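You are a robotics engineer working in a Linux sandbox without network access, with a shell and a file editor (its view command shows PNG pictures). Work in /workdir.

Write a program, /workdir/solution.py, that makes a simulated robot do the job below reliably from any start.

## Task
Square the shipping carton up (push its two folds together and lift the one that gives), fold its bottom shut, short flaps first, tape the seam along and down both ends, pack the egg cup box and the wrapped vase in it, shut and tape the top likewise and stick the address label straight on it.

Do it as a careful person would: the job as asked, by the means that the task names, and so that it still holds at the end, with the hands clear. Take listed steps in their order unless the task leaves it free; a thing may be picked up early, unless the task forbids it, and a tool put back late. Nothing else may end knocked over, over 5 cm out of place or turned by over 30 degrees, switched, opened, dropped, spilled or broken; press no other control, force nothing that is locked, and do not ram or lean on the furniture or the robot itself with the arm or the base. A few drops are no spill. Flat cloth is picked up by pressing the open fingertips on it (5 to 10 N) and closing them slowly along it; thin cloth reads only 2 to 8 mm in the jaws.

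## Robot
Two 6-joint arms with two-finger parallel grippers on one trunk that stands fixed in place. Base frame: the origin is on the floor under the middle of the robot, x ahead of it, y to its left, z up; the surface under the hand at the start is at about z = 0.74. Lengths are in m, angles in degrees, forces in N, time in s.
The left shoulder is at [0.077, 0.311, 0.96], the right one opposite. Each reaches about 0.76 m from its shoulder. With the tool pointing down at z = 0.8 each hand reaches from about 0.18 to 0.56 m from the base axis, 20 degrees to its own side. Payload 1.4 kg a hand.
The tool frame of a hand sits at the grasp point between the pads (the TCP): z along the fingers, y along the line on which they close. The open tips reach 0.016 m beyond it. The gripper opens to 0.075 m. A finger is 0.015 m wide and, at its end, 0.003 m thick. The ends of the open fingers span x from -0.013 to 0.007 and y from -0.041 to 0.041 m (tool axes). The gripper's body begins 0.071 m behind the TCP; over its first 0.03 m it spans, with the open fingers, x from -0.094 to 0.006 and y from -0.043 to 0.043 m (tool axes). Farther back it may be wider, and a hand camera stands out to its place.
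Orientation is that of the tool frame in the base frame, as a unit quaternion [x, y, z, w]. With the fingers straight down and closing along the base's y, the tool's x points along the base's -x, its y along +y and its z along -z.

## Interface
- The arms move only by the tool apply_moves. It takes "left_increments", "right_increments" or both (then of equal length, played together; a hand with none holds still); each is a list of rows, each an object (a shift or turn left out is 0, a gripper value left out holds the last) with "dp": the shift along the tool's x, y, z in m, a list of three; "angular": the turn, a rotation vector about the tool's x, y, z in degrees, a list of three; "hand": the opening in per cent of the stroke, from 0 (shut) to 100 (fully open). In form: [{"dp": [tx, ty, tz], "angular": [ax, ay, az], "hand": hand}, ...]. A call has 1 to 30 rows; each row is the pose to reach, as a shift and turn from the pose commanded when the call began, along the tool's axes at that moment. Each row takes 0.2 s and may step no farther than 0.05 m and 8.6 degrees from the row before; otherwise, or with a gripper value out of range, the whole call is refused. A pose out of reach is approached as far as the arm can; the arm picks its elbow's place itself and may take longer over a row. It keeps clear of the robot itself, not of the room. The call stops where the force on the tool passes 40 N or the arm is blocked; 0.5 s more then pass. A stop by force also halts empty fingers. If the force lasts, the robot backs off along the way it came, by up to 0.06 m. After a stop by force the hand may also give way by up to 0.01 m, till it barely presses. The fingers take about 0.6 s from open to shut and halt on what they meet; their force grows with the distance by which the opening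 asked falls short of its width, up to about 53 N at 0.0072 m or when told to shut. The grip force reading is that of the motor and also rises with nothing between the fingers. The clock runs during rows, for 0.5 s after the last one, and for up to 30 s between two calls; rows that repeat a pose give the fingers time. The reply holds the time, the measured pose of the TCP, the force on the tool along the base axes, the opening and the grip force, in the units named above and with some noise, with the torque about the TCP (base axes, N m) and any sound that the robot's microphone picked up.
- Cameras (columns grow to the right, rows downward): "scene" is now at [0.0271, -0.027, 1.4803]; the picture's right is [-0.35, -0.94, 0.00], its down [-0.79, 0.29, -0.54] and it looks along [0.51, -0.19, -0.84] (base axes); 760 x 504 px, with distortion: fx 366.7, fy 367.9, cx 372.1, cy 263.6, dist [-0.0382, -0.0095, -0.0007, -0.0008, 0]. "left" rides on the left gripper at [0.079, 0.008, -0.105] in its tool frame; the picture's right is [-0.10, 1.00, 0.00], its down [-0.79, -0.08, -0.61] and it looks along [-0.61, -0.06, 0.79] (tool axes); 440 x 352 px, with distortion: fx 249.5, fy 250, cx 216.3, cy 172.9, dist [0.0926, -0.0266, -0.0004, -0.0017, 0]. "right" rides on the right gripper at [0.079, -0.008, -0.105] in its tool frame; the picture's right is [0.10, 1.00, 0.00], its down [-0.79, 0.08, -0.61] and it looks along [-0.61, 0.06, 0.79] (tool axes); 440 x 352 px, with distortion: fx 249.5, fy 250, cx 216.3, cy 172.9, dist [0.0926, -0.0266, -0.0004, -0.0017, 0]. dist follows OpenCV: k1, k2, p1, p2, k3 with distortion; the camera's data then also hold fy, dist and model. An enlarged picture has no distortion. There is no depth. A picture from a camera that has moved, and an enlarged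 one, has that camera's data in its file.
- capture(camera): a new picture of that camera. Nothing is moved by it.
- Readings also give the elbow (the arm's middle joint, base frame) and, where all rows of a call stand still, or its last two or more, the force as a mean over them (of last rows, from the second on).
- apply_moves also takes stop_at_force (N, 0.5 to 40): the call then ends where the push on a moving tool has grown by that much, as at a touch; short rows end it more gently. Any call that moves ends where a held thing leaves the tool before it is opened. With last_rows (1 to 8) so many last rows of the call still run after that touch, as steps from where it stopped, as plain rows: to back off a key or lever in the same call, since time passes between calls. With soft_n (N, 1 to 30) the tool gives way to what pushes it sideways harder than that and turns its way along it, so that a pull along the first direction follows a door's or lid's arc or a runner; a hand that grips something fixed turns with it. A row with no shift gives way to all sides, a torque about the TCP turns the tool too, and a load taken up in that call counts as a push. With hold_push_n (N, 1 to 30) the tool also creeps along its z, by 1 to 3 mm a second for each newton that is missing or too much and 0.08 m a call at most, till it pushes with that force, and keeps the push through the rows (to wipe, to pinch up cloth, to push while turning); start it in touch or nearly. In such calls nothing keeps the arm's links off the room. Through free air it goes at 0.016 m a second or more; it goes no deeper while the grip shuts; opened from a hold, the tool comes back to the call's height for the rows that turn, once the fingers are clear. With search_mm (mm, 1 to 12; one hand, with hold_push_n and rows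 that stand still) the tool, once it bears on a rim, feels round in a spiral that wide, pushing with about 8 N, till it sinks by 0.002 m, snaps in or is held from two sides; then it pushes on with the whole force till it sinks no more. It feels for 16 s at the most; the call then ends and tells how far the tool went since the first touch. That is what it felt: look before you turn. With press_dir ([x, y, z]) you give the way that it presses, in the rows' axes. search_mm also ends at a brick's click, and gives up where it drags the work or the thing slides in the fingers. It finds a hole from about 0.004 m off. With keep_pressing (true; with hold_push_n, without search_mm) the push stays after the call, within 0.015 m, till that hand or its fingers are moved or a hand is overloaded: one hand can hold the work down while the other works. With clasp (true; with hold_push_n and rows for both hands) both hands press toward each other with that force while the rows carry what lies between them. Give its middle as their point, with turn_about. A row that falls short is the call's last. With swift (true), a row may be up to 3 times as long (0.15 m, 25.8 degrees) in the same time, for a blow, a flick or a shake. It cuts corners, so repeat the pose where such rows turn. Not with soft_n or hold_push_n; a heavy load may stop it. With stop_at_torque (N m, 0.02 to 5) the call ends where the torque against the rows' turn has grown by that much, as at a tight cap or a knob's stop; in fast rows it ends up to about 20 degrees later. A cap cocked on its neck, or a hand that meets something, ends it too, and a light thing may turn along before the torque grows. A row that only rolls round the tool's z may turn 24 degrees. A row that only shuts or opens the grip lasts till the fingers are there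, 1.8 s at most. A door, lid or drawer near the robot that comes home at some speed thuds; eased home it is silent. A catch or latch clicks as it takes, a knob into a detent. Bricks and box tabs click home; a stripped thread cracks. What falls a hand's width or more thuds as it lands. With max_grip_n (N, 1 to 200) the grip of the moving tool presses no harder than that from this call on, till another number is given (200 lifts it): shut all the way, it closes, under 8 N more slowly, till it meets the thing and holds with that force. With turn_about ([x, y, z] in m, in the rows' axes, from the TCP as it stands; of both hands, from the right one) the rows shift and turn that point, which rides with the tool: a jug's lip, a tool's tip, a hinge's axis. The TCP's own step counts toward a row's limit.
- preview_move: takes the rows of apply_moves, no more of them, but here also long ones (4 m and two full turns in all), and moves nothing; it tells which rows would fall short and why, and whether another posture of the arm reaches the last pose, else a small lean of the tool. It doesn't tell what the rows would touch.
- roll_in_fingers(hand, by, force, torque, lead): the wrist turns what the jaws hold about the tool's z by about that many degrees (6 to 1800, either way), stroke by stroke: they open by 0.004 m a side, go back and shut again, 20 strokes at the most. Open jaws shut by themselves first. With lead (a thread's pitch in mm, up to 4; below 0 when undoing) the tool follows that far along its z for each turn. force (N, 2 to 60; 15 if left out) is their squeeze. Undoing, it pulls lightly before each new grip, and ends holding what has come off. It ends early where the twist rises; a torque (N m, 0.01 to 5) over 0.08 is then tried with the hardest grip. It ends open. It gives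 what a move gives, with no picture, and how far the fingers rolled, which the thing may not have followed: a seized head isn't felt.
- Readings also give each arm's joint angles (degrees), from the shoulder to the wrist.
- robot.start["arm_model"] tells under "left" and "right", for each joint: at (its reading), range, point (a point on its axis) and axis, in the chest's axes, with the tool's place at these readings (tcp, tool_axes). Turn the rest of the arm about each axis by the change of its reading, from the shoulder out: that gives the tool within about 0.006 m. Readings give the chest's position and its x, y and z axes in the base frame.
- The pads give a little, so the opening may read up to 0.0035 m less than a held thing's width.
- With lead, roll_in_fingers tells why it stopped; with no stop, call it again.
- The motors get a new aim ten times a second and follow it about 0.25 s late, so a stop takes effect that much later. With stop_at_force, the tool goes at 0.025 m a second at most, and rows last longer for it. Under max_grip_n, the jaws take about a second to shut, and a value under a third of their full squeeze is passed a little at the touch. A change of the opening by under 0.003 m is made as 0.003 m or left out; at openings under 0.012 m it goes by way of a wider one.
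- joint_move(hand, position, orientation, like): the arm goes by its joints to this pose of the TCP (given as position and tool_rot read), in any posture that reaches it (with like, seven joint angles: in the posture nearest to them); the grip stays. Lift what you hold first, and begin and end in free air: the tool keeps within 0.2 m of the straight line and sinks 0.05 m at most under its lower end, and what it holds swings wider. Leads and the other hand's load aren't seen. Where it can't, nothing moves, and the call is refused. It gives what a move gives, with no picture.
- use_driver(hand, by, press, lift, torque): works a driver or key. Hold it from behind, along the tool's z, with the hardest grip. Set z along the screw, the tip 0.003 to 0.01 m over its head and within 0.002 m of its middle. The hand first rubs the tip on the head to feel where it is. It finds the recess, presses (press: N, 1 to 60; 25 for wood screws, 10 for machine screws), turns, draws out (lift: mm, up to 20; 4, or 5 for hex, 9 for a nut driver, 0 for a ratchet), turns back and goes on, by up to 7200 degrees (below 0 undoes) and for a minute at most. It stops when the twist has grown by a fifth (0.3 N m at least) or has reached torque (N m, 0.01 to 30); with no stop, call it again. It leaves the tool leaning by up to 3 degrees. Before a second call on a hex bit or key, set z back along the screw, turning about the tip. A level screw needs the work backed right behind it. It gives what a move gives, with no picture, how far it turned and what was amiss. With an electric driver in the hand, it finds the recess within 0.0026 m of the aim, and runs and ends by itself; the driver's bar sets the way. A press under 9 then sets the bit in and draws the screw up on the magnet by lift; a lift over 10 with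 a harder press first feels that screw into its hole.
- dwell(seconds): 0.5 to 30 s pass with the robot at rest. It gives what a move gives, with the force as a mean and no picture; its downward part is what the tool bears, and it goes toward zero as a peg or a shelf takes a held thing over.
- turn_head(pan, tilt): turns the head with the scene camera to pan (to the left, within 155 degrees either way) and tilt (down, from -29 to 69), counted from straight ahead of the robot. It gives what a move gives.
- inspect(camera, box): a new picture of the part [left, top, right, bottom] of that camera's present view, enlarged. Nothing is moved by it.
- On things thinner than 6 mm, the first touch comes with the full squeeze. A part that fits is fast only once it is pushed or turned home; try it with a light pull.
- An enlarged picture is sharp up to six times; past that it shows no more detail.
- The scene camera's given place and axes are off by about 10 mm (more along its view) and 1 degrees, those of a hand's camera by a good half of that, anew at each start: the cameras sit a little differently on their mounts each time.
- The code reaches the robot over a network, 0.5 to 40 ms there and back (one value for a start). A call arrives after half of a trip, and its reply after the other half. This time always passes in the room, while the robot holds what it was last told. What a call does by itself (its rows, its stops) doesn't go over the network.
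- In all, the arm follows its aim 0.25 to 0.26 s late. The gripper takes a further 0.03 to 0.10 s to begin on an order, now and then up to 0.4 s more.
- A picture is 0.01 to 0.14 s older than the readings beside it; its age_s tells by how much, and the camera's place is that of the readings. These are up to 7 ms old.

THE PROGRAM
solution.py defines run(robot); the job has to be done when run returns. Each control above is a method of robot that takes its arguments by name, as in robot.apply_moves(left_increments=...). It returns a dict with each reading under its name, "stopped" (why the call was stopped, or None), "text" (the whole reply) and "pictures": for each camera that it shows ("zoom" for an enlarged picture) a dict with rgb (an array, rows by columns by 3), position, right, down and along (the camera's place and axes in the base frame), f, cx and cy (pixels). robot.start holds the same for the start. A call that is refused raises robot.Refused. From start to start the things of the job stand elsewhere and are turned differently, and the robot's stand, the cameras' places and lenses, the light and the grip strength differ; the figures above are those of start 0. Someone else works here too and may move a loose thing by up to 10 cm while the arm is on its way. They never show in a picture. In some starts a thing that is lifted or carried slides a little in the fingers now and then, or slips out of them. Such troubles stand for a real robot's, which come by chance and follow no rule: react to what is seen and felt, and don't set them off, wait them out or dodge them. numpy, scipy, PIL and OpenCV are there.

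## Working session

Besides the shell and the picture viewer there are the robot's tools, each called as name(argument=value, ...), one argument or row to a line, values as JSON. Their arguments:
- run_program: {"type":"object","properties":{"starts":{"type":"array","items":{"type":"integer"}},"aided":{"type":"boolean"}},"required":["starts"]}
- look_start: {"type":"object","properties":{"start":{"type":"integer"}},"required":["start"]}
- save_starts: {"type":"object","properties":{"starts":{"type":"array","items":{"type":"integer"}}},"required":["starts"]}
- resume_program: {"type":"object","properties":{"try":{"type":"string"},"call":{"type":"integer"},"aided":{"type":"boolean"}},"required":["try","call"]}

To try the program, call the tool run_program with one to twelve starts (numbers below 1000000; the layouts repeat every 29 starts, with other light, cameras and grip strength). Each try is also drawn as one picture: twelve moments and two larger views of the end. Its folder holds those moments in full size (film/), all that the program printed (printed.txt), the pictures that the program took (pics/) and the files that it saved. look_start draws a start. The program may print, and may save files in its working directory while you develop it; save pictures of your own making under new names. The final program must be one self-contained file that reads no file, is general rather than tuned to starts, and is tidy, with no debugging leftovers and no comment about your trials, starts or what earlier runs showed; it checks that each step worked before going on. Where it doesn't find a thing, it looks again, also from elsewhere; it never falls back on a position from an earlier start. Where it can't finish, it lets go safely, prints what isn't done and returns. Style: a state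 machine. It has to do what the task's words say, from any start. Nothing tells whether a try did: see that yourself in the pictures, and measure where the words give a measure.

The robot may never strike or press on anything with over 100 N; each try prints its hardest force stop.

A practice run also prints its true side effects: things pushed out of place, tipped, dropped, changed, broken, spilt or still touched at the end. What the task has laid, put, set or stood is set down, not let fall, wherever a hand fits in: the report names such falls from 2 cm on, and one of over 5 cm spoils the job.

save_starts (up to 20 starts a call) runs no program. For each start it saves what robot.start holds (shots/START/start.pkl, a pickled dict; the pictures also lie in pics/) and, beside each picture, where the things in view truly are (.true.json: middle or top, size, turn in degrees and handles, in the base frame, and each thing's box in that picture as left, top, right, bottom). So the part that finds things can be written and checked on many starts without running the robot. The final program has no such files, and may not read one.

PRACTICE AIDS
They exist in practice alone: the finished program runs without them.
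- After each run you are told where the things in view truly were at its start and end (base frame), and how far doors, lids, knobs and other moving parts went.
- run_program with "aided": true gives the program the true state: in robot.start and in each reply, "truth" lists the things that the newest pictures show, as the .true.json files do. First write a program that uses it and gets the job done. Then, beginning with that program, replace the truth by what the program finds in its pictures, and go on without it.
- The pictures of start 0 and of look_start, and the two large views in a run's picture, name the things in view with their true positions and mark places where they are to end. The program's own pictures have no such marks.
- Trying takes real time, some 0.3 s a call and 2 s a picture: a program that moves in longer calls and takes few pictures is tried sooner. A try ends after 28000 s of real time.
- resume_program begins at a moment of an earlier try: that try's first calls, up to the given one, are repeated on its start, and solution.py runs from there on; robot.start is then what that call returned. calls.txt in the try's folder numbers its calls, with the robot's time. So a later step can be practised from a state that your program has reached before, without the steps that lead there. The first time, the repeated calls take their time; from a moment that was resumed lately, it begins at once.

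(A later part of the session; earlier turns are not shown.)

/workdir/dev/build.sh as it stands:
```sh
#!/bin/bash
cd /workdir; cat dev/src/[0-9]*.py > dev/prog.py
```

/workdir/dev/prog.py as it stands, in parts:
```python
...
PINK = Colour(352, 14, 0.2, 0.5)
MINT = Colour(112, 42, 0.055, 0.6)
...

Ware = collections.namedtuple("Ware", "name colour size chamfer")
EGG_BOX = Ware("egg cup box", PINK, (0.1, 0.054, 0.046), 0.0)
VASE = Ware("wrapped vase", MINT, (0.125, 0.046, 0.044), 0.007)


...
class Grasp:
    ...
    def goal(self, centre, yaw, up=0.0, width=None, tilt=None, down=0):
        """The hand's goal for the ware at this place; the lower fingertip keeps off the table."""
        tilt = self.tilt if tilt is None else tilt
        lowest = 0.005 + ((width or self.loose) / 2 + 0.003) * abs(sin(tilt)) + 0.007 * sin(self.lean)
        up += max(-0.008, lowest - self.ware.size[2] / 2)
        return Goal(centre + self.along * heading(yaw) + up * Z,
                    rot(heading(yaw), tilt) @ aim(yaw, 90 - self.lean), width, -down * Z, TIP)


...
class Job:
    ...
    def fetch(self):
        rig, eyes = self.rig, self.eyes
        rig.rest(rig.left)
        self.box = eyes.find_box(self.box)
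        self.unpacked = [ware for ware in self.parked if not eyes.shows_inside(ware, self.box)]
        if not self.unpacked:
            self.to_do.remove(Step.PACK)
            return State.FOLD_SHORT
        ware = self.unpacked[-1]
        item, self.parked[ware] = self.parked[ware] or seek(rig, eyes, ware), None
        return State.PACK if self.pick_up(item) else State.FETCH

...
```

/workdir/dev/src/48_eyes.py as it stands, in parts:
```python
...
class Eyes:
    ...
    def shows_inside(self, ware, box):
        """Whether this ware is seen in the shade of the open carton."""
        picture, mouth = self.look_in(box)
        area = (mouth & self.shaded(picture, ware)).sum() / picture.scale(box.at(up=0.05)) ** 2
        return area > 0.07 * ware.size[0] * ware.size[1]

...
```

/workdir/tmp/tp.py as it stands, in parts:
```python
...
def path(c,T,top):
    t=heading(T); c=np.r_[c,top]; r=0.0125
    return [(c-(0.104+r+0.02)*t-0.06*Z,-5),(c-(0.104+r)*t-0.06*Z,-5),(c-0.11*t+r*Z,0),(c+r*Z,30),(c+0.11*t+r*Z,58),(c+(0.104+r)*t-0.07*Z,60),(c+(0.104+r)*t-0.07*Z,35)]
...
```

View /workdir/tmp/c.png

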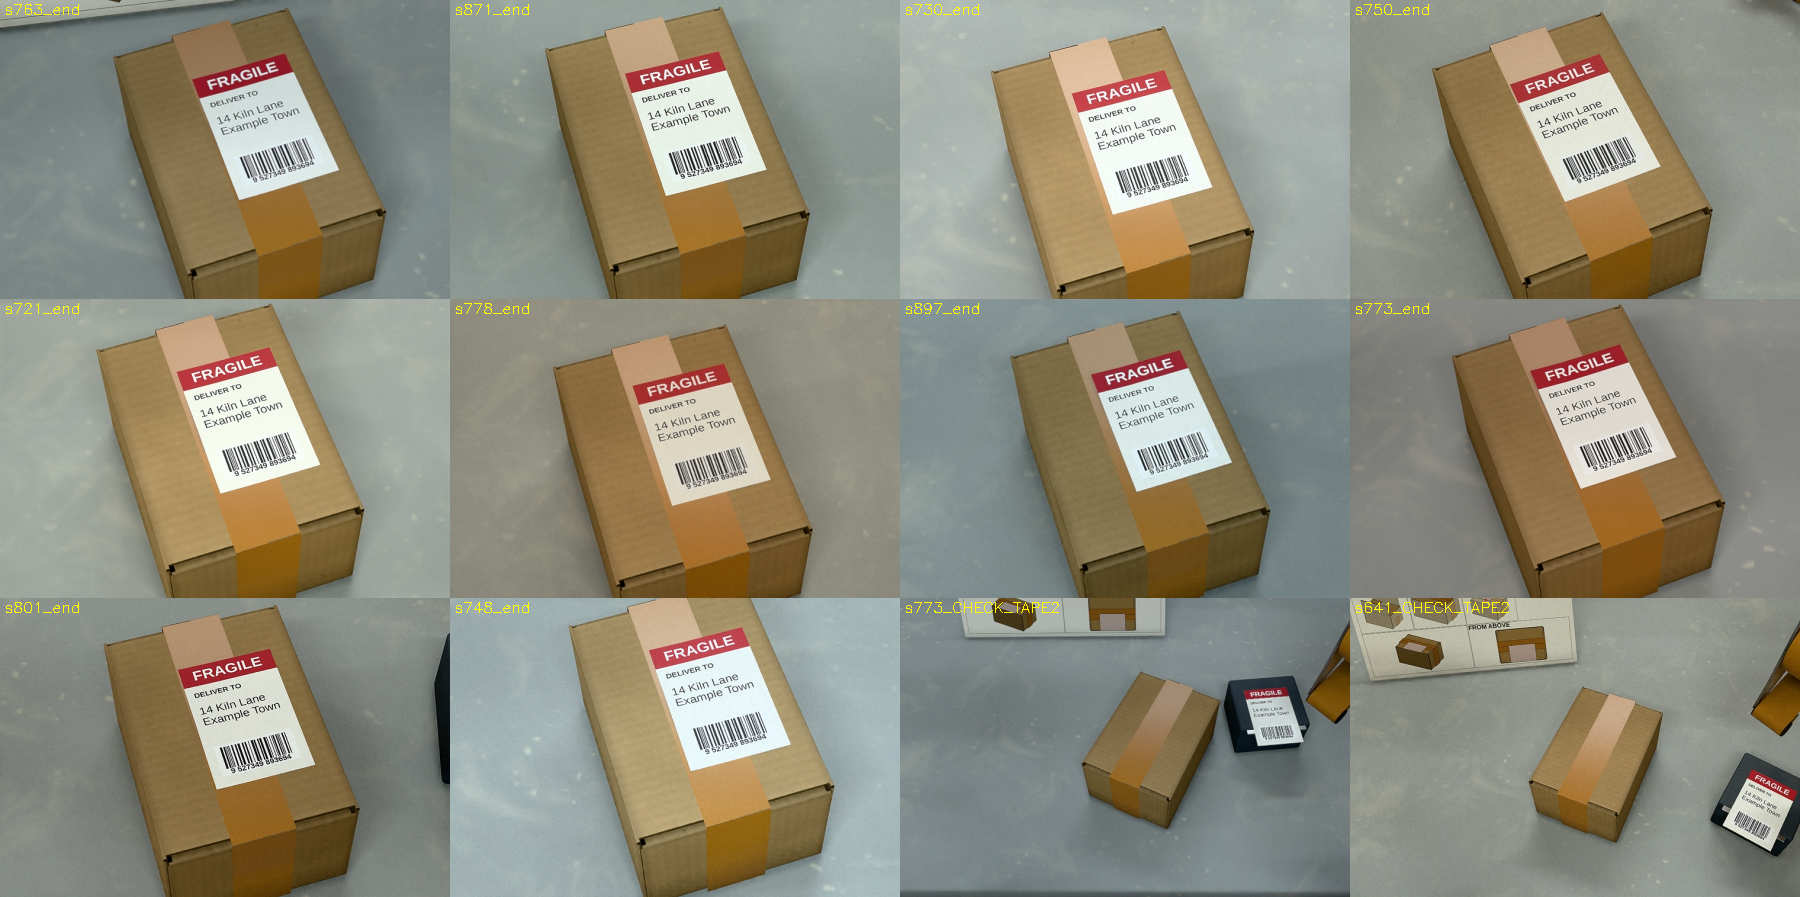

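```bash
cd /workdir && python3 - <<'E'
import sys
sys.path.insert(0,'dev'); from ed import sub
sub('45','''Ware = collections.namedtuple("Ware", "name colour size chamfer")
EGG_BOX = Ware("egg cup box", PINK, (0.1, 0.054, 0.046), 0.0)
VASE = Ware("wrapped vase", MINT, (0.125, 0.046, 0.044), 0.007)
''','''Ware = collections.namedtuple("Ware", "name colour size chamfer grip_depth")
EGG_BOX = Ware("egg cup box", PINK, (0.1, 0.054, 0.046), 0.0, 0.002)
VASE = Ware("wrapped vase", MINT, (0.125, 0.046, 0.044), 0.007, 0.008)
''')
sub('50','''        up += max(-0.008, lowest''','''        up += max(-self.ware.grip_depth, lowest''')
sub('90','''        self.unpacked = [ware for ware in self.parked if not eyes.shows_inside(ware, self.box)]
''','''        self.unpacked = [ware for ware in (VASE, EGG_BOX) if not eyes.shows_inside(ware, self.box)]
''')
sub('90','''        ware = self.unpacked[-1]
''','''        ware = self.unpacked[0]
''')
E
sh dev/build.sh; python3 dev/unused.py; sed -n 120,200p dev/src/48_eyes.py; cat dev/src/60_flaps.py
```

```text
def run
local shape part
local shape part
long lines []
    def measure_box(self, guess):
        def box(x, y, yaw, skew, *flaps):
            return Box(x, y, yaw, guess.high, skew, flaps)

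        picture = self.look(guess.at(up=0.11), 0.62)
        score = self.card(picture)
        if min(guess.flaps) > 65:
            others = self.paper(picture, guess.point) > 0
        else:
            others = self.shaded(picture, EGG_BOX) | self.shaded(picture, VASE)
        score[others & (picture.outline(guess.shape()) > 0)] = 0
        fit = picture.fit(score, lambda *values: box(*values, guess.skew, *guess.flaps).shape(),
                          (*guess.point[:2], guess.yaw), (0.03, 0.03, 15))
        fit = picture.fit(score, lambda *values: box(*values).shape(),
                          (*fit.values, guess.skew, *guess.flaps), (0.006, 0.006, 4, 3, 14, 14, 14, 14))
        return box(*fit.values) if fit.fill > 0.8 and fit.spill < 0.15 else None

    def find_box(self, guess):
        def guesses(picture):
            for blob in self.patches(picture, self.card(picture) > 0, guess.high / 2, 0.26, 0.22)[:1]:
                for turn in (0, 45, -45):
                    yield Box(*blob.centre[:2], guess.yaw + turn, guess.high, guess.skew, guess.flaps)

        return self.measure_box(guess) or self.search("standing carton", guesses, self.measure_box)

    # The wares, the label and the tape gun

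    @staticmethod
    def wrapping(picture, ware):
        """Where the ware's colour is; in glare, pink keeps a blush and mint turns white."""
        washed = ramp(picture.blush / 9 - 1) * (-0.5 if ware == VASE else 1)
        score = np.where(picture.glare, washed, picture.coloured(ware.colour))
        if ware == VASE:
            score[(picture.coloured(BROWN) > -0.5) | picture.dazzled()] = 0
        return score

    @staticmethod
    def shaded(picture, ware):
        return picture.coloured(ware.colour._replace(value=0.25)) > 0

    def item_guesses(self, picture, ware):
        mask = (self.wrapping(picture, ware) > 0) & ((picture.coloured(MINT) > -1) | (ware != VASE))
        mask = cv2.morphologyEx(mask.astype(np.uint8), cv2.MORPH_OPEN, disc(2))
        if ware == VASE:
            band = (picture.coloured(BROWN) > -0.5) & (cv2.dilate(mask, disc(0.028 * picture.table_scale())) > 0)
            mask = cv2.morphologyEx(mask | band, cv2.MORPH_CLOSE, disc(2))
        for blob in self.patches(picture, mask, 0.025, ware.size[0] + 0.01, ware.size[1] + 0.015):
            yield Item(ware, *blob.centre[:2], blob.yaw)

    def measure_item(self, guess, picture=None):
        ware = guess.ware
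        picture = picture or self.look(guess.centre, 0.35)
        score = self.wrapping(picture, ware)
        fit = max((picture.fit(score, lambda *values: Item(ware, *values).shape(),
                               (*guess.point[:2], guess.yaw + turn), (0.015, 0.015, 20), prior=3)
                   for turn in (0, 60, -60)), key=lambda fit: fit.fill - fit.spill)
        return Item(ware, *fit.values) if fit.fill > 0.72 and fit.spill < 0.2 else None

    def find_item(self, ware):
        return self.search(ware.name, lambda picture: self.item_guesses(picture, ware), self.measure_item)

    def item_under(self, arm, guess):
        """The item as the camera of a hand above it sees it, or None."""
        picture = self.picture(arm)
        for guess in itertools.chain([guess], self.item_guesses(picture, guess.ware)):
            found = self.measure_item(guess, picture)
            if found:
                return found
        return None

    def look_in(self, box):
        """A picture of the carton, and the mask of its mouth when it is open."""
        picture = self.look(box.at(up=0.08), 0.4)
        mouth = cuboid(box.at(up=Box.ON_BOTTOM + FLAP), rot(Z, box.yaw), (LONG, SHORT, 0))
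        return picture, picture.outline([mouth]) > 0

    def stands_open(self, box):
        """Whether the head looks into the carton's shade, not onto a shut end."""
        picture, mouth = self.look_in(box)
        return np.median(picture.value[mouth]) < 0.78

# ------------------------------------------------------------------- skills: the standing carton

def fold_short_flaps(rig, box, hold):
    """Bend both short flaps far in, so that they spring back level; the lesser angle reached."""
    point = np.array([0.003, 0, 0.016])

    def hinge(arm):
        return box.at(-arm.side * LONG / 2, -arm.side * 0.004, box.high)

    def tips(angle, force=0.0, off=0.0, up=0.0):
        pitch, leg = np.interp(angle, (0, 90, 130), (40, 55, 60)), {}
        for arm in rig.arms:
            inward = arm.side * box.ex
            along, onto = sin(angle) * inward + cos(angle) * Z, cos(angle) * inward - sin(angle) * Z
            axes = frame(cos(14) * (cos(pitch) * inward - sin(pitch) * Z) + sin(14) * box.ey,
                         x=-sin(pitch) * inward - cos(pitch) * Z)
            leg[arm] = Goal(hinge(arm) + 0.045 * along - (0.004 + off) * onto + up * Z, axes, 0, force * onto, point)
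        return leg

    rig.fly(tips(0, 0, 0.05, 0.04))
    rig.move(tips(0, 0, 0.02))
    rig.settle(*rig.arms)
    rig.move(tips(0), speed=0.04)
    rig.track(*[tips(angle, force) for angle, force in (
        (10, 1), (20, 1.5), (30, 2), (45, 2), (60, 2.5), (75, 3), (90, 3), (105, 3), (120, 3.5), (135, 4),
        (150, 4.5), (150, 4.5))], speed=0.04)
    rig.wait(hold)
    reached = min(atan2(arm.side * (arm.at(point) - hinge(arm)) @ box.ex, (arm.at(point) - hinge(arm))[2]) % 360
                  for arm in rig.arms)
    rig.relax()
    rig.move(tips(130, 2), tips(110, 1), tips(90), tips(70, 0, 0.02), tips(30, 0, 0.05, 0.04), speed=0.08)
    rig.rest()
    return reached


def swivel(rig, box, to):
    """Pinch the upright back flap and slide the carton round till it stands as `to` does."""
    arm = rig.left

    def pinch(part, up=0.0, width=None):
        place = box.toward(to, part)
        return {arm: Goal(place.at(-0.03, SHORT / 2 + 0.0015, box.high + 0.05 + up), aim(place.yaw, 42), width)}

    rig.fly(pinch(0, 0.052, 0.053))
    rig.settle(arm)
    rig.track(pinch(0), speed=0.08)
    rig.settle(arm)
    rig.jaws(arm, 0, force=20)
    check_pinched(arm)
    rig.move(*[pinch(part) for part in np.linspace(0, 1, 7)[1:]], speed=0.08, turn=25)
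    rig.settle(arm)
    rig.jaws(arm, 0.045)
    rig.move(pinch(1, 0.055))
    rig.rest(arm)


def fold_long_flaps(rig, box, hold):
    """Fold both long flaps down on the short ones; how far above the hinges the higher tip stayed."""
    def tips(inward, up, force=0.0):
        angle = max(0, atan2(inward, up))
        return {arm: Goal(box.at(0, arm.side * (0.075 + 0.002 * cos(angle) - inward), box.high + 0.003 + up),
                          aim(box.yaw - 48 * arm.side, 35), 0,
                          -force * (arm.side * cos(angle) * box.ey + sin(angle) * Z), TIP) for arm in rig.arms}

    rig.fly(tips(-0.04, 0.1))
    rig.move(tips(-0.025, 0.046))
    rig.settle(*rig.arms)
    rig.track(tips(-0.01, 0.046), tips(0, 0.046), speed=0.04)
    rig.track(tips(0.008, 0.046, 3), tips(0.02, 0.045, 5), tips(0.032, 0.04, 5.5), tips(0.041, 0.031, 5.5),
              tips(0.047, 0.021, 5.5), tips(0.049, 0.011, 5.5), tips(0.049, 0.002, 6), tries=2, speed=0.04)
    rig.move(tips(0.049, 0, 8))
    rig.wait(hold)
    short = max(arm.at(TIP)[2] for arm in rig.arms) - TABLE - box.high
    rig.relax()
    rig.move(tips(0.046, 0.012, 2), tips(0.04, 0.03), tips(0.02, 0.06), tips(-0.04, 0.09), speed=0.08)
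    rig.rest()
    return short


def swing(rig, box, to, force):
    """Take the shut carton between two fingertips and slide it round till it stands as `to` does.

    The hands are rolled, so that their cameras pass over the label feeder.
    """
    def tips(part, off=0.0, press=0.0, up=0.0):
        place = box.toward(to, part)
        return {arm: Goal(place.at(0, arm.side * (0.0765 + off), box.high - 0.05 + up),
                          aim(place.yaw - 58 * arm.side, 45, -70 * arm.side), 0, -arm.side * press * place.ey, TIP)
                for arm in rig.arms}

    rig.fly(tips(0, 0.05, 0, 0.1))
    rig.move(tips(0, 0.025))
    rig.settle(*rig.arms)
    rig.move(tips(0), tips(0, 0, force), speed=0.04)
    rig.track(*[tips(part, 0, force) for part in (0.25, 0.5, 0.75, 1, 1)], speed=0.06, turn=20, bearing=True)
    rig.move(tips(1), tips(1, 0.025), speed=0.05)
    rig.relax()
    rig.move(tips(1, 0.05, 0, 0.1))
    rig.rest()


def turn_over(rig, box):
    """Lift the carton between two fingertips on its long walls and roll it onto its taped bottom."""
    def tip(arm, pitch, high, angle, off=0.0, force=0.0, lean=12):
        way = cos(pitch) * box.ex - sin(pitch) * Z
        return Goal(box.at(0, arm.side * (0.0745 + off), high),
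                    frame(sin(lean) * way - arm.side * cos(lean) * box.ey,
                          x=cos(325 - angle) * box.ex + sin(325 - angle) * Z),
                    0, force * (0.047 * Z - arm.side * box.ey), TIP)

    def room(arm, pitch):
        goals = tip(arm, pitch, before, 0, 0.02), tip(arm, pitch, 0.155, 30), tip(arm, pitch, after, 180, 0.02)
        return min(arm.room(goal.point, goal.axes, TIP) for goal in goals) - abs(pitch - 50) / 20

    def tips(*pose, **more):
        return {arm: tip(arm, pitch, *pose, **more) for arm, pitch in pitches.items()}

    before, after, force = 0.106, 0.075, 9.5
    pitches = {arm: max(range(20, 81, 5), key=lambda pitch: room(arm, pitch)) for arm in rig.arms}
    rig.fly(tips(0.2, 0, 0.05, lean=30))
    rig.move(tips(before + 0.02, 0, 0.025, lean=20), tips(before, 0, 0.015))
    rig.settle(*rig.arms)
    rig.move(tips(before, 0), tips(before, 0, 0, force), speed=0.04)
    rig.move(*[tips(high, angle, 0, force) for high, angle in (
        (0.13, 0), (0.155, 30), (0.155, 90), (0.15, 150), (0.125, 180), (after + 0.015, 180))], speed=0.06, turn=25)
    rig.move(tips(after - 0.002, 180, 0, force), tips(after, 180), tips(after, 180, 0.02), speed=0.04)
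    rig.relax()
    rig.move(tips(after + 0.04, 175, 0.03, lean=20), tips(0.2, 120, 0.05, lean=30))
    rig.rest()
```

run_program(
  starts=[1183,2905,2908,2911,2900,2906,2907,2909,2910,2912,2914,2920],
  aided=true,
)

```text
start 1183: the program ran to its end; ended at 1039 s after 745 calls; force stops 0; side effects: none; picture: runs/138_start1183/film.png
truly, at the start (base frame, m): shipping carton middle [0.448, 0.164, 0.742], turned -94.0 degrees; egg cup box middle [0.703, 0.181, 0.763], turned -89.0 degrees; shipping carton inside top [0.401, 0.167, 0.813], turned -94.0 degrees; wrapped vase middle [0.356, 0.326, 0.762], turned 170.0 degrees; address label middle [0.498, -0.212, 0.815], turned -84.0 degrees; shipping carton left bottom flap middle [0.365, 0.2, 0.748], turned to 0.0 degrees (shut 90.0, open 0.0); shipping carton front bottom flap middle [0.359, 0.17, 0.742], turned to 0.0 degrees (shut 90.0, open 0.0); shipping carton back bottom flap middle [0.35, 0.03, 0.751], turned to 0.0 degrees (shut 90.0, open 0.0); shipping carton left wall middle [0.45, 0.194, 0.748], turned to 2.0 degrees (shut 90.0, open 0.0); shipping carton back wall middle [0.439, 0.024, 0.751], turned to 178.0 degrees (shut 90.0, open 0.0); shipping carton left top flap middle [0.534, 0.188, 0.748], turned to 0.0 degrees (shut 90.0, open 0.0); shipping carton front top flap middle [0.536, 0.158, 0.742], turned to 0.0 degrees (shut 90.0, open 0.0); shipping carton back top flap middle [0.527, 0.018, 0.751], turned to 0.0 degrees (shut 90.0, open 0.0); label feeder middle [0.523, -0.209, 0.777], turned -84.0 degrees
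truly, at the end (base frame, m): shipping carton middle [0.476, -0.047, 0.795], turned -163.0 degrees; egg cup box middle [0.451, 0.05, 0.77], turned -162.0 degrees; shipping carton inside top [0.455, 0.022, 0.748], turned -163.0 degrees; wrapped vase middle [0.47, -0.019, 0.769], turned -162.0 degrees; address label middle [0.459, 0.008, 0.851], turned -73.0 degrees; label feeder middle [0.523, -0.209, 0.777], turned -84.0 degrees; shipping carton back wall middle [0.433, 0.09, 0.795], turned to 90.2 degrees (shut 90.0, open 0.0); shipping carton back top flap middle [0.444, 0.056, 0.848], turned to 90.2 degrees (shut 90.0, open 0.0); shipping carton left top flap middle [0.518, 0.041, 0.844], turned to 89.9 degrees (shut 90.0, open 0.0); shipping carton front top flap middle [0.466, -0.013, 0.848], turned to 90.3 degrees (shut 90.0, open 0.0); shipping carton back bottom flap middle [0.444, 0.056, 0.742], turned to 90.0 degrees (shut 90.0, open 0.0); shipping carton left wall middle [0.552, 0.052, 0.795], turned to 89.8 degrees (shut 90.0, open 0.0); shipping carton left bottom flap middle [0.518, 0.041, 0.745], turned to 89.7 degrees (shut 90.0, open 0.0)
truly, parts that move: shipping carton left bottom flap turns from 90 (shut) to 0 (open) degrees: 0 at the start, 0 to 151 on the way, 89.7 at the end; shipping carton front bottom flap turns from 90 (shut) to 0 (open) degrees: 0 at the start, -1.7 to 90.4 on the way, 90 at the end; shipping carton back bottom flap turns from 90 (shut) to 0 (open) degrees: 0 at the start, -15.5 to 90.4 on the way, 90 at the end; shipping carton left wall turns from 90 (shut) to 0 (open) degrees: 2 at the start, 2 to 135.1 on the way, 89.8 at the end; shipping carton back wall turns from 90 (shut) to 0 (open) degrees: 178 at the start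, 45 to 178 on the way, 90.2 at the end; shipping carton left top flap turns from 90 (shut) to 0 (open) degrees: 0 at the start, -0.4 to 134.9 on the way, 89.9 at the end; shipping carton front top flap turns from 90 (shut) to 0 (open) degrees: 0 at the start, 0 to 90.3 on the way, 90.3 at the end; shipping carton back top flap turns from 90 (shut) to 0 (open) degrees: 0 at the start, -0.8 to 90.3 on the way, 90.2 at the end
  ~ 363 heard: snap
  ~ 634 heard: snap, rip
  ~ 639 heard: snap, rip
  ~ 646 heard: snap
 SURVEY@0 CLEAR@39 CLEAR@61 CLEAR@85 DRAW_IN@107 OPEN_UP@122 SQUARE@143 SQUARE@169 STAND_UP@172 FOLD_SHORT@189 FOLD_LONG@211 REACH_GUN@246 REACH_GUN@260 REACH_GUN@276 TAKE_GUN@282 SET_GUN@298 TAPE_UP@314 TAPE_ALONG@325 TAPE_OVER@342 TAPE_DOWN@350 CUT_TAPE@359 CHECK_TAPE@365 LAY_GUN@375 TURN_OVER@388 TURN_OVER@419 FETCH2@423 PACK2@436 FETCH2@450 PACK2@464 FETCH2@477 FOLD_SHORT2@483 FOLD_LONG2@519 REACH_GUN2@556 TAKE_GUN2@562 SET_GUN2@577 TAPE_UP2@595 TAPE_ALONG2@606 TAPE_OVER2@621 TAPE_DOWN2@629 CUT_TAPE2@636 CHECK_TAPE2@641 LAY_GUN2@651 TAKE_LABEL2@664 STICK_LABEL2@698 RUB_LABEL2@718 TIDY2@733 -> DONE 738 1495s bb=90 bt=90 fb=90 ft=90 lb=89 lt=89 lw=89 rb=89 rt=89 front [0.476, -0.047, 0.795] -163/90
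label [-0. 14. 56.] 0 []

start 2905: the program ran to its end; ended at 1007 s after 712 calls; force stops 0; side effects: none; picture: runs/138_start2905/film.png
truly, at the start (base frame, m): egg cup box middle [0.387, 0.229, 0.763], turned 174.0 degrees; shipping carton inside top [0.368, 0.066, 0.813], turned -106.0 degrees; wrapped vase middle [0.554, 0.289, 0.762], turned 92.0 degrees; address label middle [0.399, -0.295, 0.815], turned -69.0 degrees; shipping carton back bottom flap middle [0.289, -0.057, 0.751], turned to 0.0 degrees (shut 90.0, open 0.0); shipping carton back wall middle [0.374, -0.082, 0.751], turned to 178.0 degrees (shut 90.0, open 0.0); shipping carton back top flap middle [0.459, -0.107, 0.751], turned to 0.0 degrees (shut 90.0, open 0.0); shipping carton left bottom flap middle [0.34, 0.105, 0.748], turned to 0.0 degrees (shut 90.0, open 0.0); shipping carton front bottom flap middle [0.328, 0.077, 0.742], turned to 0.0 degrees (shut 90.0, open 0.0); label feeder middle [0.423, -0.286, 0.777], turned -69.0 degrees; shipping carton left wall middle [0.422, 0.081, 0.748], turned to 2.0 degrees (shut 90.0, open 0.0); shipping carton front top flap middle [0.499, 0.027, 0.742], turned to 0.0 degrees (shut 90.0, open 0.0); shipping carton left top flap middle [0.503, 0.057, 0.748], turned to 0.0 degrees (shut 90.0, open 0.0)
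truly, at the end (base frame, m): shipping carton middle [0.48, -0.045, 0.795], turned -161.0 degrees; egg cup box middle [0.451, 0.05, 0.77], turned -159.0 degrees; shipping carton inside top [0.457, 0.023, 0.748], turned -161.0 degrees; wrapped vase middle [0.472, -0.017, 0.769], turned 17.0 degrees; address label middle [0.462, 0.006, 0.85], turned -71.0 degrees; label feeder middle [0.423, -0.286, 0.777], turned -69.0 degrees; shipping carton back wall middle [0.432, 0.09, 0.795], turned to 90.3 degrees (shut 90.0, open 0.0); shipping carton back top flap middle [0.444, 0.057, 0.848], turned to 90.1 degrees (shut 90.0, open 0.0); red tape gun middle [0.639, -0.407, 0.769], turned 71.0 degrees; shipping carton left top flap middle [0.519, 0.044, 0.844], turned to 89.9 degrees (shut 90.0, open 0.0); shipping carton front top flap middle [0.469, -0.011, 0.848], turned to 90.2 degrees (shut 90.0, open 0.0); shipping carton right wall middle [0.36, -0.011, 0.795], turned to 89.7 degrees (shut 90.0, open 0.0); shipping carton back bottom flap middle [0.444, 0.057, 0.742], turned to 90.0 degrees (shut 90.0, open 0.0); shipping carton left wall middle [0.552, 0.056, 0.795], turned to 89.7 degrees (shut 90.0, open 0.0); shipping carton left bottom flap middle [0.519, 0.044, 0.745], turned to 89.7 degrees (shut 90.0, open 0.0)
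truly, parts that move: shipping carton back bottom flap turns from 90 (shut) to 0 (open) degrees: 0 at the start, -14.6 to 90.4 on the way, 90 at the end; shipping carton back wall turns from 90 (shut) to 0 (open) degrees: 178 at the start, 45 to 178 on the way, 90.3 at the end; shipping carton back top flap turns from 90 (shut) to 0 (open) degrees: 0 at the start, -1.9 to 90.4 on the way, 90.1 at the end; shipping carton left bottom flap turns from 90 (shut) to 0 (open) degrees: 0 at the start, -0.3 to 150.5 on the way, 89.7 at the end; shipping carton front bottom flap turns from 90 (shut) to 0 (open) degrees: 0 at the start, -0.9 to 90.4 on the way, 90 at the end; shipping carton left wall turns from 90 (shut) to 0 (open) degrees: 2 at the start, 2 to 135.1 on the way, 89.7 at the end; shipping carton front top flap turns from 90 (shut) to 0 (open) degrees: 0 at the start, -2 to 90.3 on the way, 90.2 at the end; shipping carton left top flap turns from 90 (shut) to 0 (open) degrees: 0 at the start, -0.5 to 134.9 on the way, 89.9 at the end
  ~ 323 heard: snap
  ! 439 the left forearm leant on something, up to 5 N
  ~ 597 heard: snap, rip
  ~ 603 heard: snap
 SURVEY@0 CLEAR@39 CLEAR@61 DRAW_IN@82 OPEN_UP@99 SQUARE@120 SQUARE@148 STAND_UP@151 FOLD_SHORT@168 FOLD_LONG@192 REACH_GUN@228 TAKE_GUN@234 SET_GUN@253 TAPE_UP@269 TAPE_ALONG@279 TAPE_OVER@295 TAPE_DOWN@303 CUT_TAPE@319 CHECK_TAPE@325 LAY_GUN@335 TURN_OVER@350 TURN_OVER@381 FETCH2@385 PACK2@401 FETCH2@414 PACK2@430 FETCH2@443 FOLD_SHORT2@449 FOLD_LONG2@483 REACH_GUN2@521 TAKE_GUN2@527 SET_GUN2@544 TAPE_UP2@558 TAPE_ALONG2@568 TAPE_OVER2@583 TAPE_DOWN2@591 CUT_TAPE2@599 CHECK_TAPE2@605 LAY_GUN2@615 TAKE_LABEL2@628 STICK_LABEL2@665 RUB_LABEL2@685 TIDY2@700 -> DONE 705 1454s bb=90 bt=90 fb=90 ft=90 lb=89 lt=89 lw=89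 rb=89 rt=89 front [0.48, -0.045, 0.795] -161/90
label [-0. 18. 55.] 0 []

start 2908: the program ran to its end; ended at 1126 s after 822 calls; force stops 2, the hardest at 40 N; side effects: none; picture: runs/138_start2908/film.png
truly, at the start (base frame, m): shipping carton middle [0.502, 0.053, 0.742], turned -82.0 degrees; egg cup box middle [0.553, 0.253, 0.763], turned 0.0 degrees; shipping carton inside top [0.455, 0.047, 0.813], turned -82.0 degrees; wrapped vase middle [0.701, 0.062, 0.762], turned 71.0 degrees; address label middle [0.514, -0.329, 0.815], turned -97.0 degrees; shipping carton back bottom flap middle [0.432, -0.097, 0.751], turned to 0.0 degrees (shut 90.0, open 0.0); shipping carton left bottom flap middle [0.414, 0.072, 0.748], turned to 0.0 degrees (shut 90.0, open 0.0); shipping carton front bottom flap middle [0.414, 0.042, 0.742], turned to 0.0 degrees (shut 90.0, open 0.0); shipping carton left wall middle [0.498, 0.083, 0.748], turned to 2.0 degrees (shut 90.0, open 0.0); shipping carton back wall middle [0.52, -0.086, 0.751], turned to 178.0 degrees (shut 90.0, open 0.0); shipping carton left top flap middle [0.582, 0.094, 0.748], turned to 0.0 degrees (shut 90.0, open 0.0); shipping carton front top flap middle [0.59, 0.065, 0.742], turned to 0.0 degrees (shut 90.0, open 0.0); shipping carton back top flap middle [0.608, -0.074, 0.751], turned to 0.0 degrees (shut 90.0, open 0.0); label feeder middle [0.54, -0.333, 0.777], turned -97.0 degrees
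truly, at the end (base frame, m): shipping carton middle [0.472, -0.049, 0.795], turned -164.0 degrees; egg cup box middle [0.45, 0.049, 0.77], turned 18.0 degrees; shipping carton inside top [0.451, 0.019, 0.748], turned -164.0 degrees; wrapped vase middle [0.463, -0.02, 0.769], turned 17.0 degrees; address label middle [0.462, 0.008, 0.85], turned -72.0 degrees; label feeder middle [0.533, -0.335, 0.777], turned -102.0 degrees; shipping carton back wall middle [0.43, 0.088, 0.795], turned to 90.2 degrees (shut 90.0, open 0.0); shipping carton back top flap middle [0.441, 0.054, 0.848], turned to 90.2 degrees (shut 90.0, open 0.0); shipping carton front top flap middle [0.461, -0.015, 0.848], turned to 90.2 degrees (shut 90.0, open 0.0); shipping carton left top flap middle [0.514, 0.038, 0.844], turned to 89.9 degrees (shut 90.0, open 0.0); shipping carton right wall middle [0.353, -0.009, 0.795], turned to 89.8 degrees (shut 90.0, open 0.0); shipping carton back bottom flap middle [0.441, 0.054, 0.742], turned to 90.0 degrees (shut 90.0, open 0.0); shipping carton left wall middle [0.549, 0.048, 0.795], turned to 89.8 degrees (shut 90.0, open 0.0)
truly, parts that move: shipping carton back bottom flap turns from 90 (shut) to 0 (open) degrees: 0 at the start, -15.2 to 90.4 on the way, 90 at the end; shipping carton left bottom flap turns from 90 (shut) to 0 (open) degrees: 0 at the start, -0.3 to 150.4 on the way, 89.7 at the end; shipping carton front bottom flap turns from 90 (shut) to 0 (open) degrees: 0 at the start, -2.3 to 90.4 on the way, 90 at the end; shipping carton left wall turns from 90 (shut) to 0 (open) degrees: 2 at the start, 2 to 135 on the way, 89.8 at the end; shipping carton back wall turns from 90 (shut) to 0 (open) degrees: 178 at the start, 45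 to 178 on the way, 90.2 at the end; shipping carton left top flap turns from 90 (shut) to 0 (open) degrees: 0 at the start, -0.7 to 134.9 on the way, 89.9 at the end; shipping carton front top flap turns from 90 (shut) to 0 (open) degrees: 0 at the start, -2.3 to 90.3 on the way, 90.2 at the end; shipping carton back top flap turns from 90 (shut) to 0 (open) degrees: 0 at the start, -1.4 to 90.3 on the way, 90.2 at the end
Trouble while trying to move the wares out of the way: the move was stopped: stopped in row 5 (left hand): the held thing left the tool; the commanded pose is now the measured one.
Trouble while trying to take the tape gun: the move was stopped: stopped in row 6 (right hand): the force on the tool passed its limit at 40 N (the readings are from after the stop); the commanded pose is now the measured one.
Trouble while trying to take the tape gun: the move was stopped: stopped in row 3 (right hand): the force on the tool passed its limit at 40 N (the readings are from after the stop); the commanded pose is now the measured one.
  ~ 430 heard: snap
  ~ 707 heard: snap, rip
  ~ 712 heard: snap, rip
  ~ 719 heard: snap
 SURVEY@0 CLEAR@39 CLEAR@61 CLEAR@83 CLEAR@105 DRAW_IN@114 OPEN_UP@131 SQUARE@153 SQUARE@179 STAND_UP@182 FOLD_SHORT@200 FOLD_LONG@224 REACH_GUN@260 REACH_GUN@273 REACH_GUN@286 TAKE_GUN@292 REACH_GUN@314 TAKE_GUN@320 REACH_GUN@342 TAKE_GUN@348 SET_GUN@368 TAPE_UP@384 TAPE_ALONG@394 TAPE_OVER@409 TAPE_DOWN@417 CUT_TAPE@426 CHECK_TAPE@432 LAY_GUN@442 TURN_OVER@458 TURN_OVER@487 FETCH2@491 PACK2@506 FETCH2@520 PACK2@534 FETCH2@547 FOLD_SHORT2@553 FOLD_LONG2@590 REACH_GUN2@631 TAKE_GUN2@637 SET_GUN2@652 TAPE_UP2@666 TAPE_ALONG2@677 TAPE_OVER2@694 TAPE_DOWN2@702 CUT_TAPE2@709 CHECK_TAPE2@714 LAY_GUN2@724 TAKE_LABEL2@740 STICK_LABEL2@774 RUB_LABEL2@793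 TIDY2@810 -> DONE 815 1563s bb=90 bt=90 fb=90 ft=90 lb=89 lt=89 lw=89 rb=89 rt=89 front [0.472, -0.049, 0.795] -164/90
label [-7. 14. 55.] 2 []

start 2911: the program ran to its end; ended at 1044 s after 739 calls; force stops 0; side effects: none; picture: runs/138_start2911/film.png
truly, at the start (base frame, m): shipping carton middle [0.301, 0.059, 0.742], turned -13.0 degrees; egg cup box middle [0.359, 0.269, 0.763], turned 95.0 degrees; shipping carton inside top [0.29, 0.014, 0.813], turned -13.0 degrees; wrapped vase middle [0.599, 0.219, 0.762], turned -48.0 degrees; address label middle [0.368, -0.273, 0.815], turned -110.0 degrees; shipping carton front bottom flap middle [0.28, -0.027, 0.742], turned to 0.0 degrees (shut 90.0, open 0.0); shipping carton left bottom flap middle [0.252, -0.016, 0.748], turned to 0.0 degrees (shut 90.0, open 0.0); shipping carton back bottom flap middle [0.416, -0.059, 0.751], turned to 0.0 degrees (shut 90.0, open 0.0); shipping carton front top flap middle [0.321, 0.146, 0.742], turned to 0.0 degrees (shut 90.0, open 0.0); shipping carton left top flap middle [0.291, 0.149, 0.748], turned to 0.0 degrees (shut 90.0, open 0.0); shipping carton left wall middle [0.271, 0.066, 0.748], turned to 2.0 degrees (shut 90.0, open 0.0); shipping carton back wall middle [0.437, 0.027, 0.751], turned to 178.0 degrees (shut 90.0, open 0.0); shipping carton back top flap middle [0.457, 0.114, 0.751], turned to 0.0 degrees (shut 90.0, open 0.0); label feeder middle [0.393, -0.282, 0.777], turned -110.0 degrees; red tape gun middle [0.628, -0.342, 0.769], turned 63.0 degrees
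truly, at the end (base frame, m): shipping carton middle [0.481, -0.044, 0.795], turned -160.0 degrees; egg cup box middle [0.451, 0.051, 0.77], turned -158.0 degrees; shipping carton inside top [0.456, 0.023, 0.748], turned -160.0 degrees; wrapped vase middle [0.472, -0.015, 0.769], turned 19.0 degrees; address label middle [0.459, 0.01, 0.85], turned -69.0 degrees; label feeder middle [0.393, -0.282, 0.777], turned -110.0 degrees; shipping carton back wall middle [0.431, 0.091, 0.795], turned to 90.4 degrees (shut 90.0, open 0.0); shipping carton back top flap middle [0.443, 0.057, 0.848], turned to 90.2 degrees (shut 90.0, open 0.0); red tape gun middle [0.614, -0.327, 0.769], turned 63.0 degrees; shipping carton left top flap middle [0.518, 0.046, 0.844], turned to 89.9 degrees (shut 90.0, open 0.0); shipping carton right wall middle [0.361, -0.012, 0.795], turned to 89.6 degrees (shut 90.0, open 0.0); shipping carton front top flap middle [0.469, -0.01, 0.848], turned to 90.2 degrees (shut 90.0, open 0.0); shipping carton back bottom flap middle [0.443, 0.057, 0.742], turned to 90.0 degrees (shut 90.0, open 0.0); shipping carton left wall middle [0.551, 0.059, 0.795], turned to 89.6 degrees (shut 90.0, open 0.0)
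truly, parts that move: shipping carton front bottom flap turns from 90 (shut) to 0 (open) degrees: 0 at the start, -3.7 to 90.4 on the way, 90 at the end; shipping carton left bottom flap turns from 90 (shut) to 0 (open) degrees: 0 at the start, 0 to 148.9 on the way, 89.7 at the end; shipping carton back bottom flap turns from 90 (shut) to 0 (open) degrees: 0 at the start, -14.3 to 90.4 on the way, 90 at the end; shipping carton front top flap turns from 90 (shut) to 0 (open) degrees: 0 at the start, -1.2 to 90.3 on the way, 90.2 at the end; shipping carton left top flap turns from 90 (shut) to 0 (open) degrees: 0 at the start, -0.1 to 134.8 on the way, 89.9 at the end; shipping carton left wall turns from 90 (shut) to 0 (open) degrees: 2 at the start, 2 to 135.1 on the way, 89.6 at the end; shipping carton back wall turns from 90 (shut) to 0 (open) degrees: 178 at the start, 45 to 178 on the way, 90.4 at the end; shipping carton back top flap turns from 90 (shut) to 0 (open) degrees: 0 at the start, -2.5 to 90.4 on the way, 90.2 at the end
  ~ 342 heard: snap
  ~ 620 heard: snap, rip
  ~ 626 heard: snap
 SURVEY@0 CLEAR@39 CLEAR@61 DRAW_IN@81 OPEN_UP@122 SQUARE@144 SQUARE@169 STAND_UP@172 FOLD_SHORT@189 FOLD_LONG@225 REACH_GUN@259 TAKE_GUN@265 SET_GUN@283 TAPE_UP@297 TAPE_ALONG@306 TAPE_OVER@321 TAPE_DOWN@329 CUT_TAPE@338 CHECK_TAPE@344 LAY_GUN@354 TURN_OVER@369 TURN_OVER@397 FETCH2@401 PACK2@418 FETCH2@431 PACK2@447 FETCH2@461 FOLD_SHORT2@467 FOLD_LONG2@502 REACH_GUN2@542 TAKE_GUN2@548 SET_GUN2@567 TAPE_UP2@582 TAPE_ALONG2@591 TAPE_OVER2@607 TAPE_DOWN2@614 CUT_TAPE2@622 CHECK_TAPE2@628 LAY_GUN2@638 TAKE_LABEL2@653 STICK_LABEL2@691 RUB_LABEL2@712 TIDY2@727 -> DONE 732 1552s bb=90 bt=90 fb=90 ft=90 lb=89 lt=89 lw=89 rb=89 rt=89 front [0.481, -0.044, 0.795] -160/90
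label [ 2. 14. 55.] 1 []

start 2900: the program ran to its end; ended at 392 s after 276 calls; force stops 0; side effects: pot carton front bottom is still touched; picture: runs/138_start2900/film.png
truly, at the start (base frame, m): shipping carton middle [0.418, -0.008, 0.742], turned -100.0 degrees; egg cup box middle [0.435, 0.176, 0.763], turned -57.0 degrees; shipping carton inside top [0.372, 0.001, 0.813], turned -100.0 degrees; wrapped vase middle [0.605, 0.137, 0.762], turned 7.0 degrees; address label middle [0.317, -0.351, 0.815], turned -76.0 degrees; shipping carton back bottom flap middle [0.305, -0.129, 0.751], turned to 0.0 degrees (shut 90.0, open 0.0); shipping carton left bottom flap middle [0.34, 0.037, 0.748], turned to 0.0 degrees (shut 90.0, open 0.0); shipping carton front bottom flap middle [0.331, 0.008, 0.742], turned to 0.0 degrees (shut 90.0, open 0.0); shipping carton back wall middle [0.393, -0.146, 0.751], turned to 178.0 degrees (shut 90.0, open 0.0); shipping carton left wall middle [0.424, 0.022, 0.748], turned to 2.0 degrees (shut 90.0, open 0.0); shipping carton back top flap middle [0.48, -0.162, 0.751], turned to 0.0 degrees (shut 90.0, open 0.0); shipping carton left top flap middle [0.507, 0.006, 0.748], turned to 0.0 degrees (shut 90.0, open 0.0); label feeder middle [0.342, -0.344, 0.777], turned -76.0 degrees; shipping carton front top flap middle [0.506, -0.024, 0.742], turned to 0.0 degrees (shut 90.0, open 0.0)
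truly, at the end (base frame, m): shipping carton middle [0.283, 0.013, 0.797], turned -101.0 degrees; egg cup box middle [0.313, 0.58, 0.763], turned 41.0 degrees; shipping carton inside top [0.276, 0.014, 0.883], turned -101.0 degrees; wrapped vase middle [0.417, 0.485, 0.762], turned 40.0 degrees; address label middle [0.317, -0.351, 0.815], turned -76.0 degrees; label feeder middle [0.342, -0.344, 0.777], turned -76.0 degrees; shipping carton left bottom flap middle [0.261, 0.113, 0.901], turned to 0.0 degrees (shut 90.0, open 0.0); shipping carton right wall middle [0.296, -0.101, 0.86], turned to 83.5 degrees (shut 90.0, open 0.0); shipping carton left wall middle [0.335, 0.099, 0.86], turned to 83.5 degrees (shut 90.0, open 0.0); shipping carton right top flap middle [0.369, -0.116, 0.82], turned to -0.0 degrees (shut 90.0, open 0.0); shipping carton right bottom flap middle [0.222, -0.087, 0.9], turned to 0.0 degrees (shut 90.0, open 0.0); shipping carton left top flap middle [0.408, 0.084, 0.82], turned to 0.0 degrees (shut 90.0, open 0.0); red tape gun middle [0.593, -0.413, 0.769], turned 114.0 degrees; shipping carton back wall middle [0.347, -0.015, 0.923], turned to 96.5 degrees (shut 90.0, open 0.0); shipping carton back top flap middle [0.424, -0.03, 0.881], turned to 0.0 degrees (shut 90.0, open 0.0); shipping carton back bottom flap middle [0.271, -0.001, 0.967], turned to -2.9 degrees (shut 90.0, open 0.0)
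truly, parts that move: shipping carton back bottom flap turns from 90 (shut) to 0 (open) degrees: 0 at the start, -15.4 to 0 on the way, -2.9 at the end; shipping carton left bottom flap turns from 90 (shut) to 0 (open) degrees: 0 at the start, 0 to 0 on the way, 0 at the end; shipping carton front bottom flap turns from 90 (shut) to 0 (open) degrees: 0 at the start, 0 to 2.3 on the way, 2.2 at the end; shipping carton back wall turns from 90 (shut) to 0 (open) degrees: 178 at the start, 45 to 178 on the way, 96.5 at the end; shipping carton left wall turns from 90 (shut) to 0 (open) degrees: 2 at the start, 2 to 135.1 on the way, 83.5 at the end; shipping carton back top flap turns from 90 (shut) to 0 (open) degrees: 0 at the start, 0 to 0 on the way, 0 at the end; shipping carton left top flap turns from 90 (shut) to 0 (open) degrees: 0 at the start, 0 to 0 on the way, 0 at the end; shipping carton front top flap turns from 90 (shut) to 0 (open) degrees: 0 at the start, 0 to 3.6 on the way, 2.8 at the end
Trouble while trying to stand the carton up: the right hand cannot reach [ 0.47 -0.02  0.97].
Trouble while trying to fold the short flaps: the left fingers missed the flap.
Trouble while trying to fold the short flaps: the left fingers missed the flap.
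Trouble while trying to fold the short flaps: the left fingers missed the flap.
Trouble while trying to fold the short flaps: the left fingers missed the flap.
Trouble while trying to fold the short flaps: the left fingers missed the flap.
Trouble while trying to fold the short flaps: the left fingers missed the flap.
Could not fold the short flaps.
 SURVEY@0 CLEAR@39 CLEAR@62 DRAW_IN@83 OPEN_UP@111 SQUARE@132 SQUARE@159 STAND_UP@162 STAND_UP@181 FOLD_SHORT@185 FOLD_SHORT@198 FOLD_SHORT@214 FOLD_SHORT@228 FOLD_SHORT@241 FOLD_SHORT@257 -> FOLD_SHORT 274 591s lw=83 front [0.283, 0.013, 0.797] -101/28

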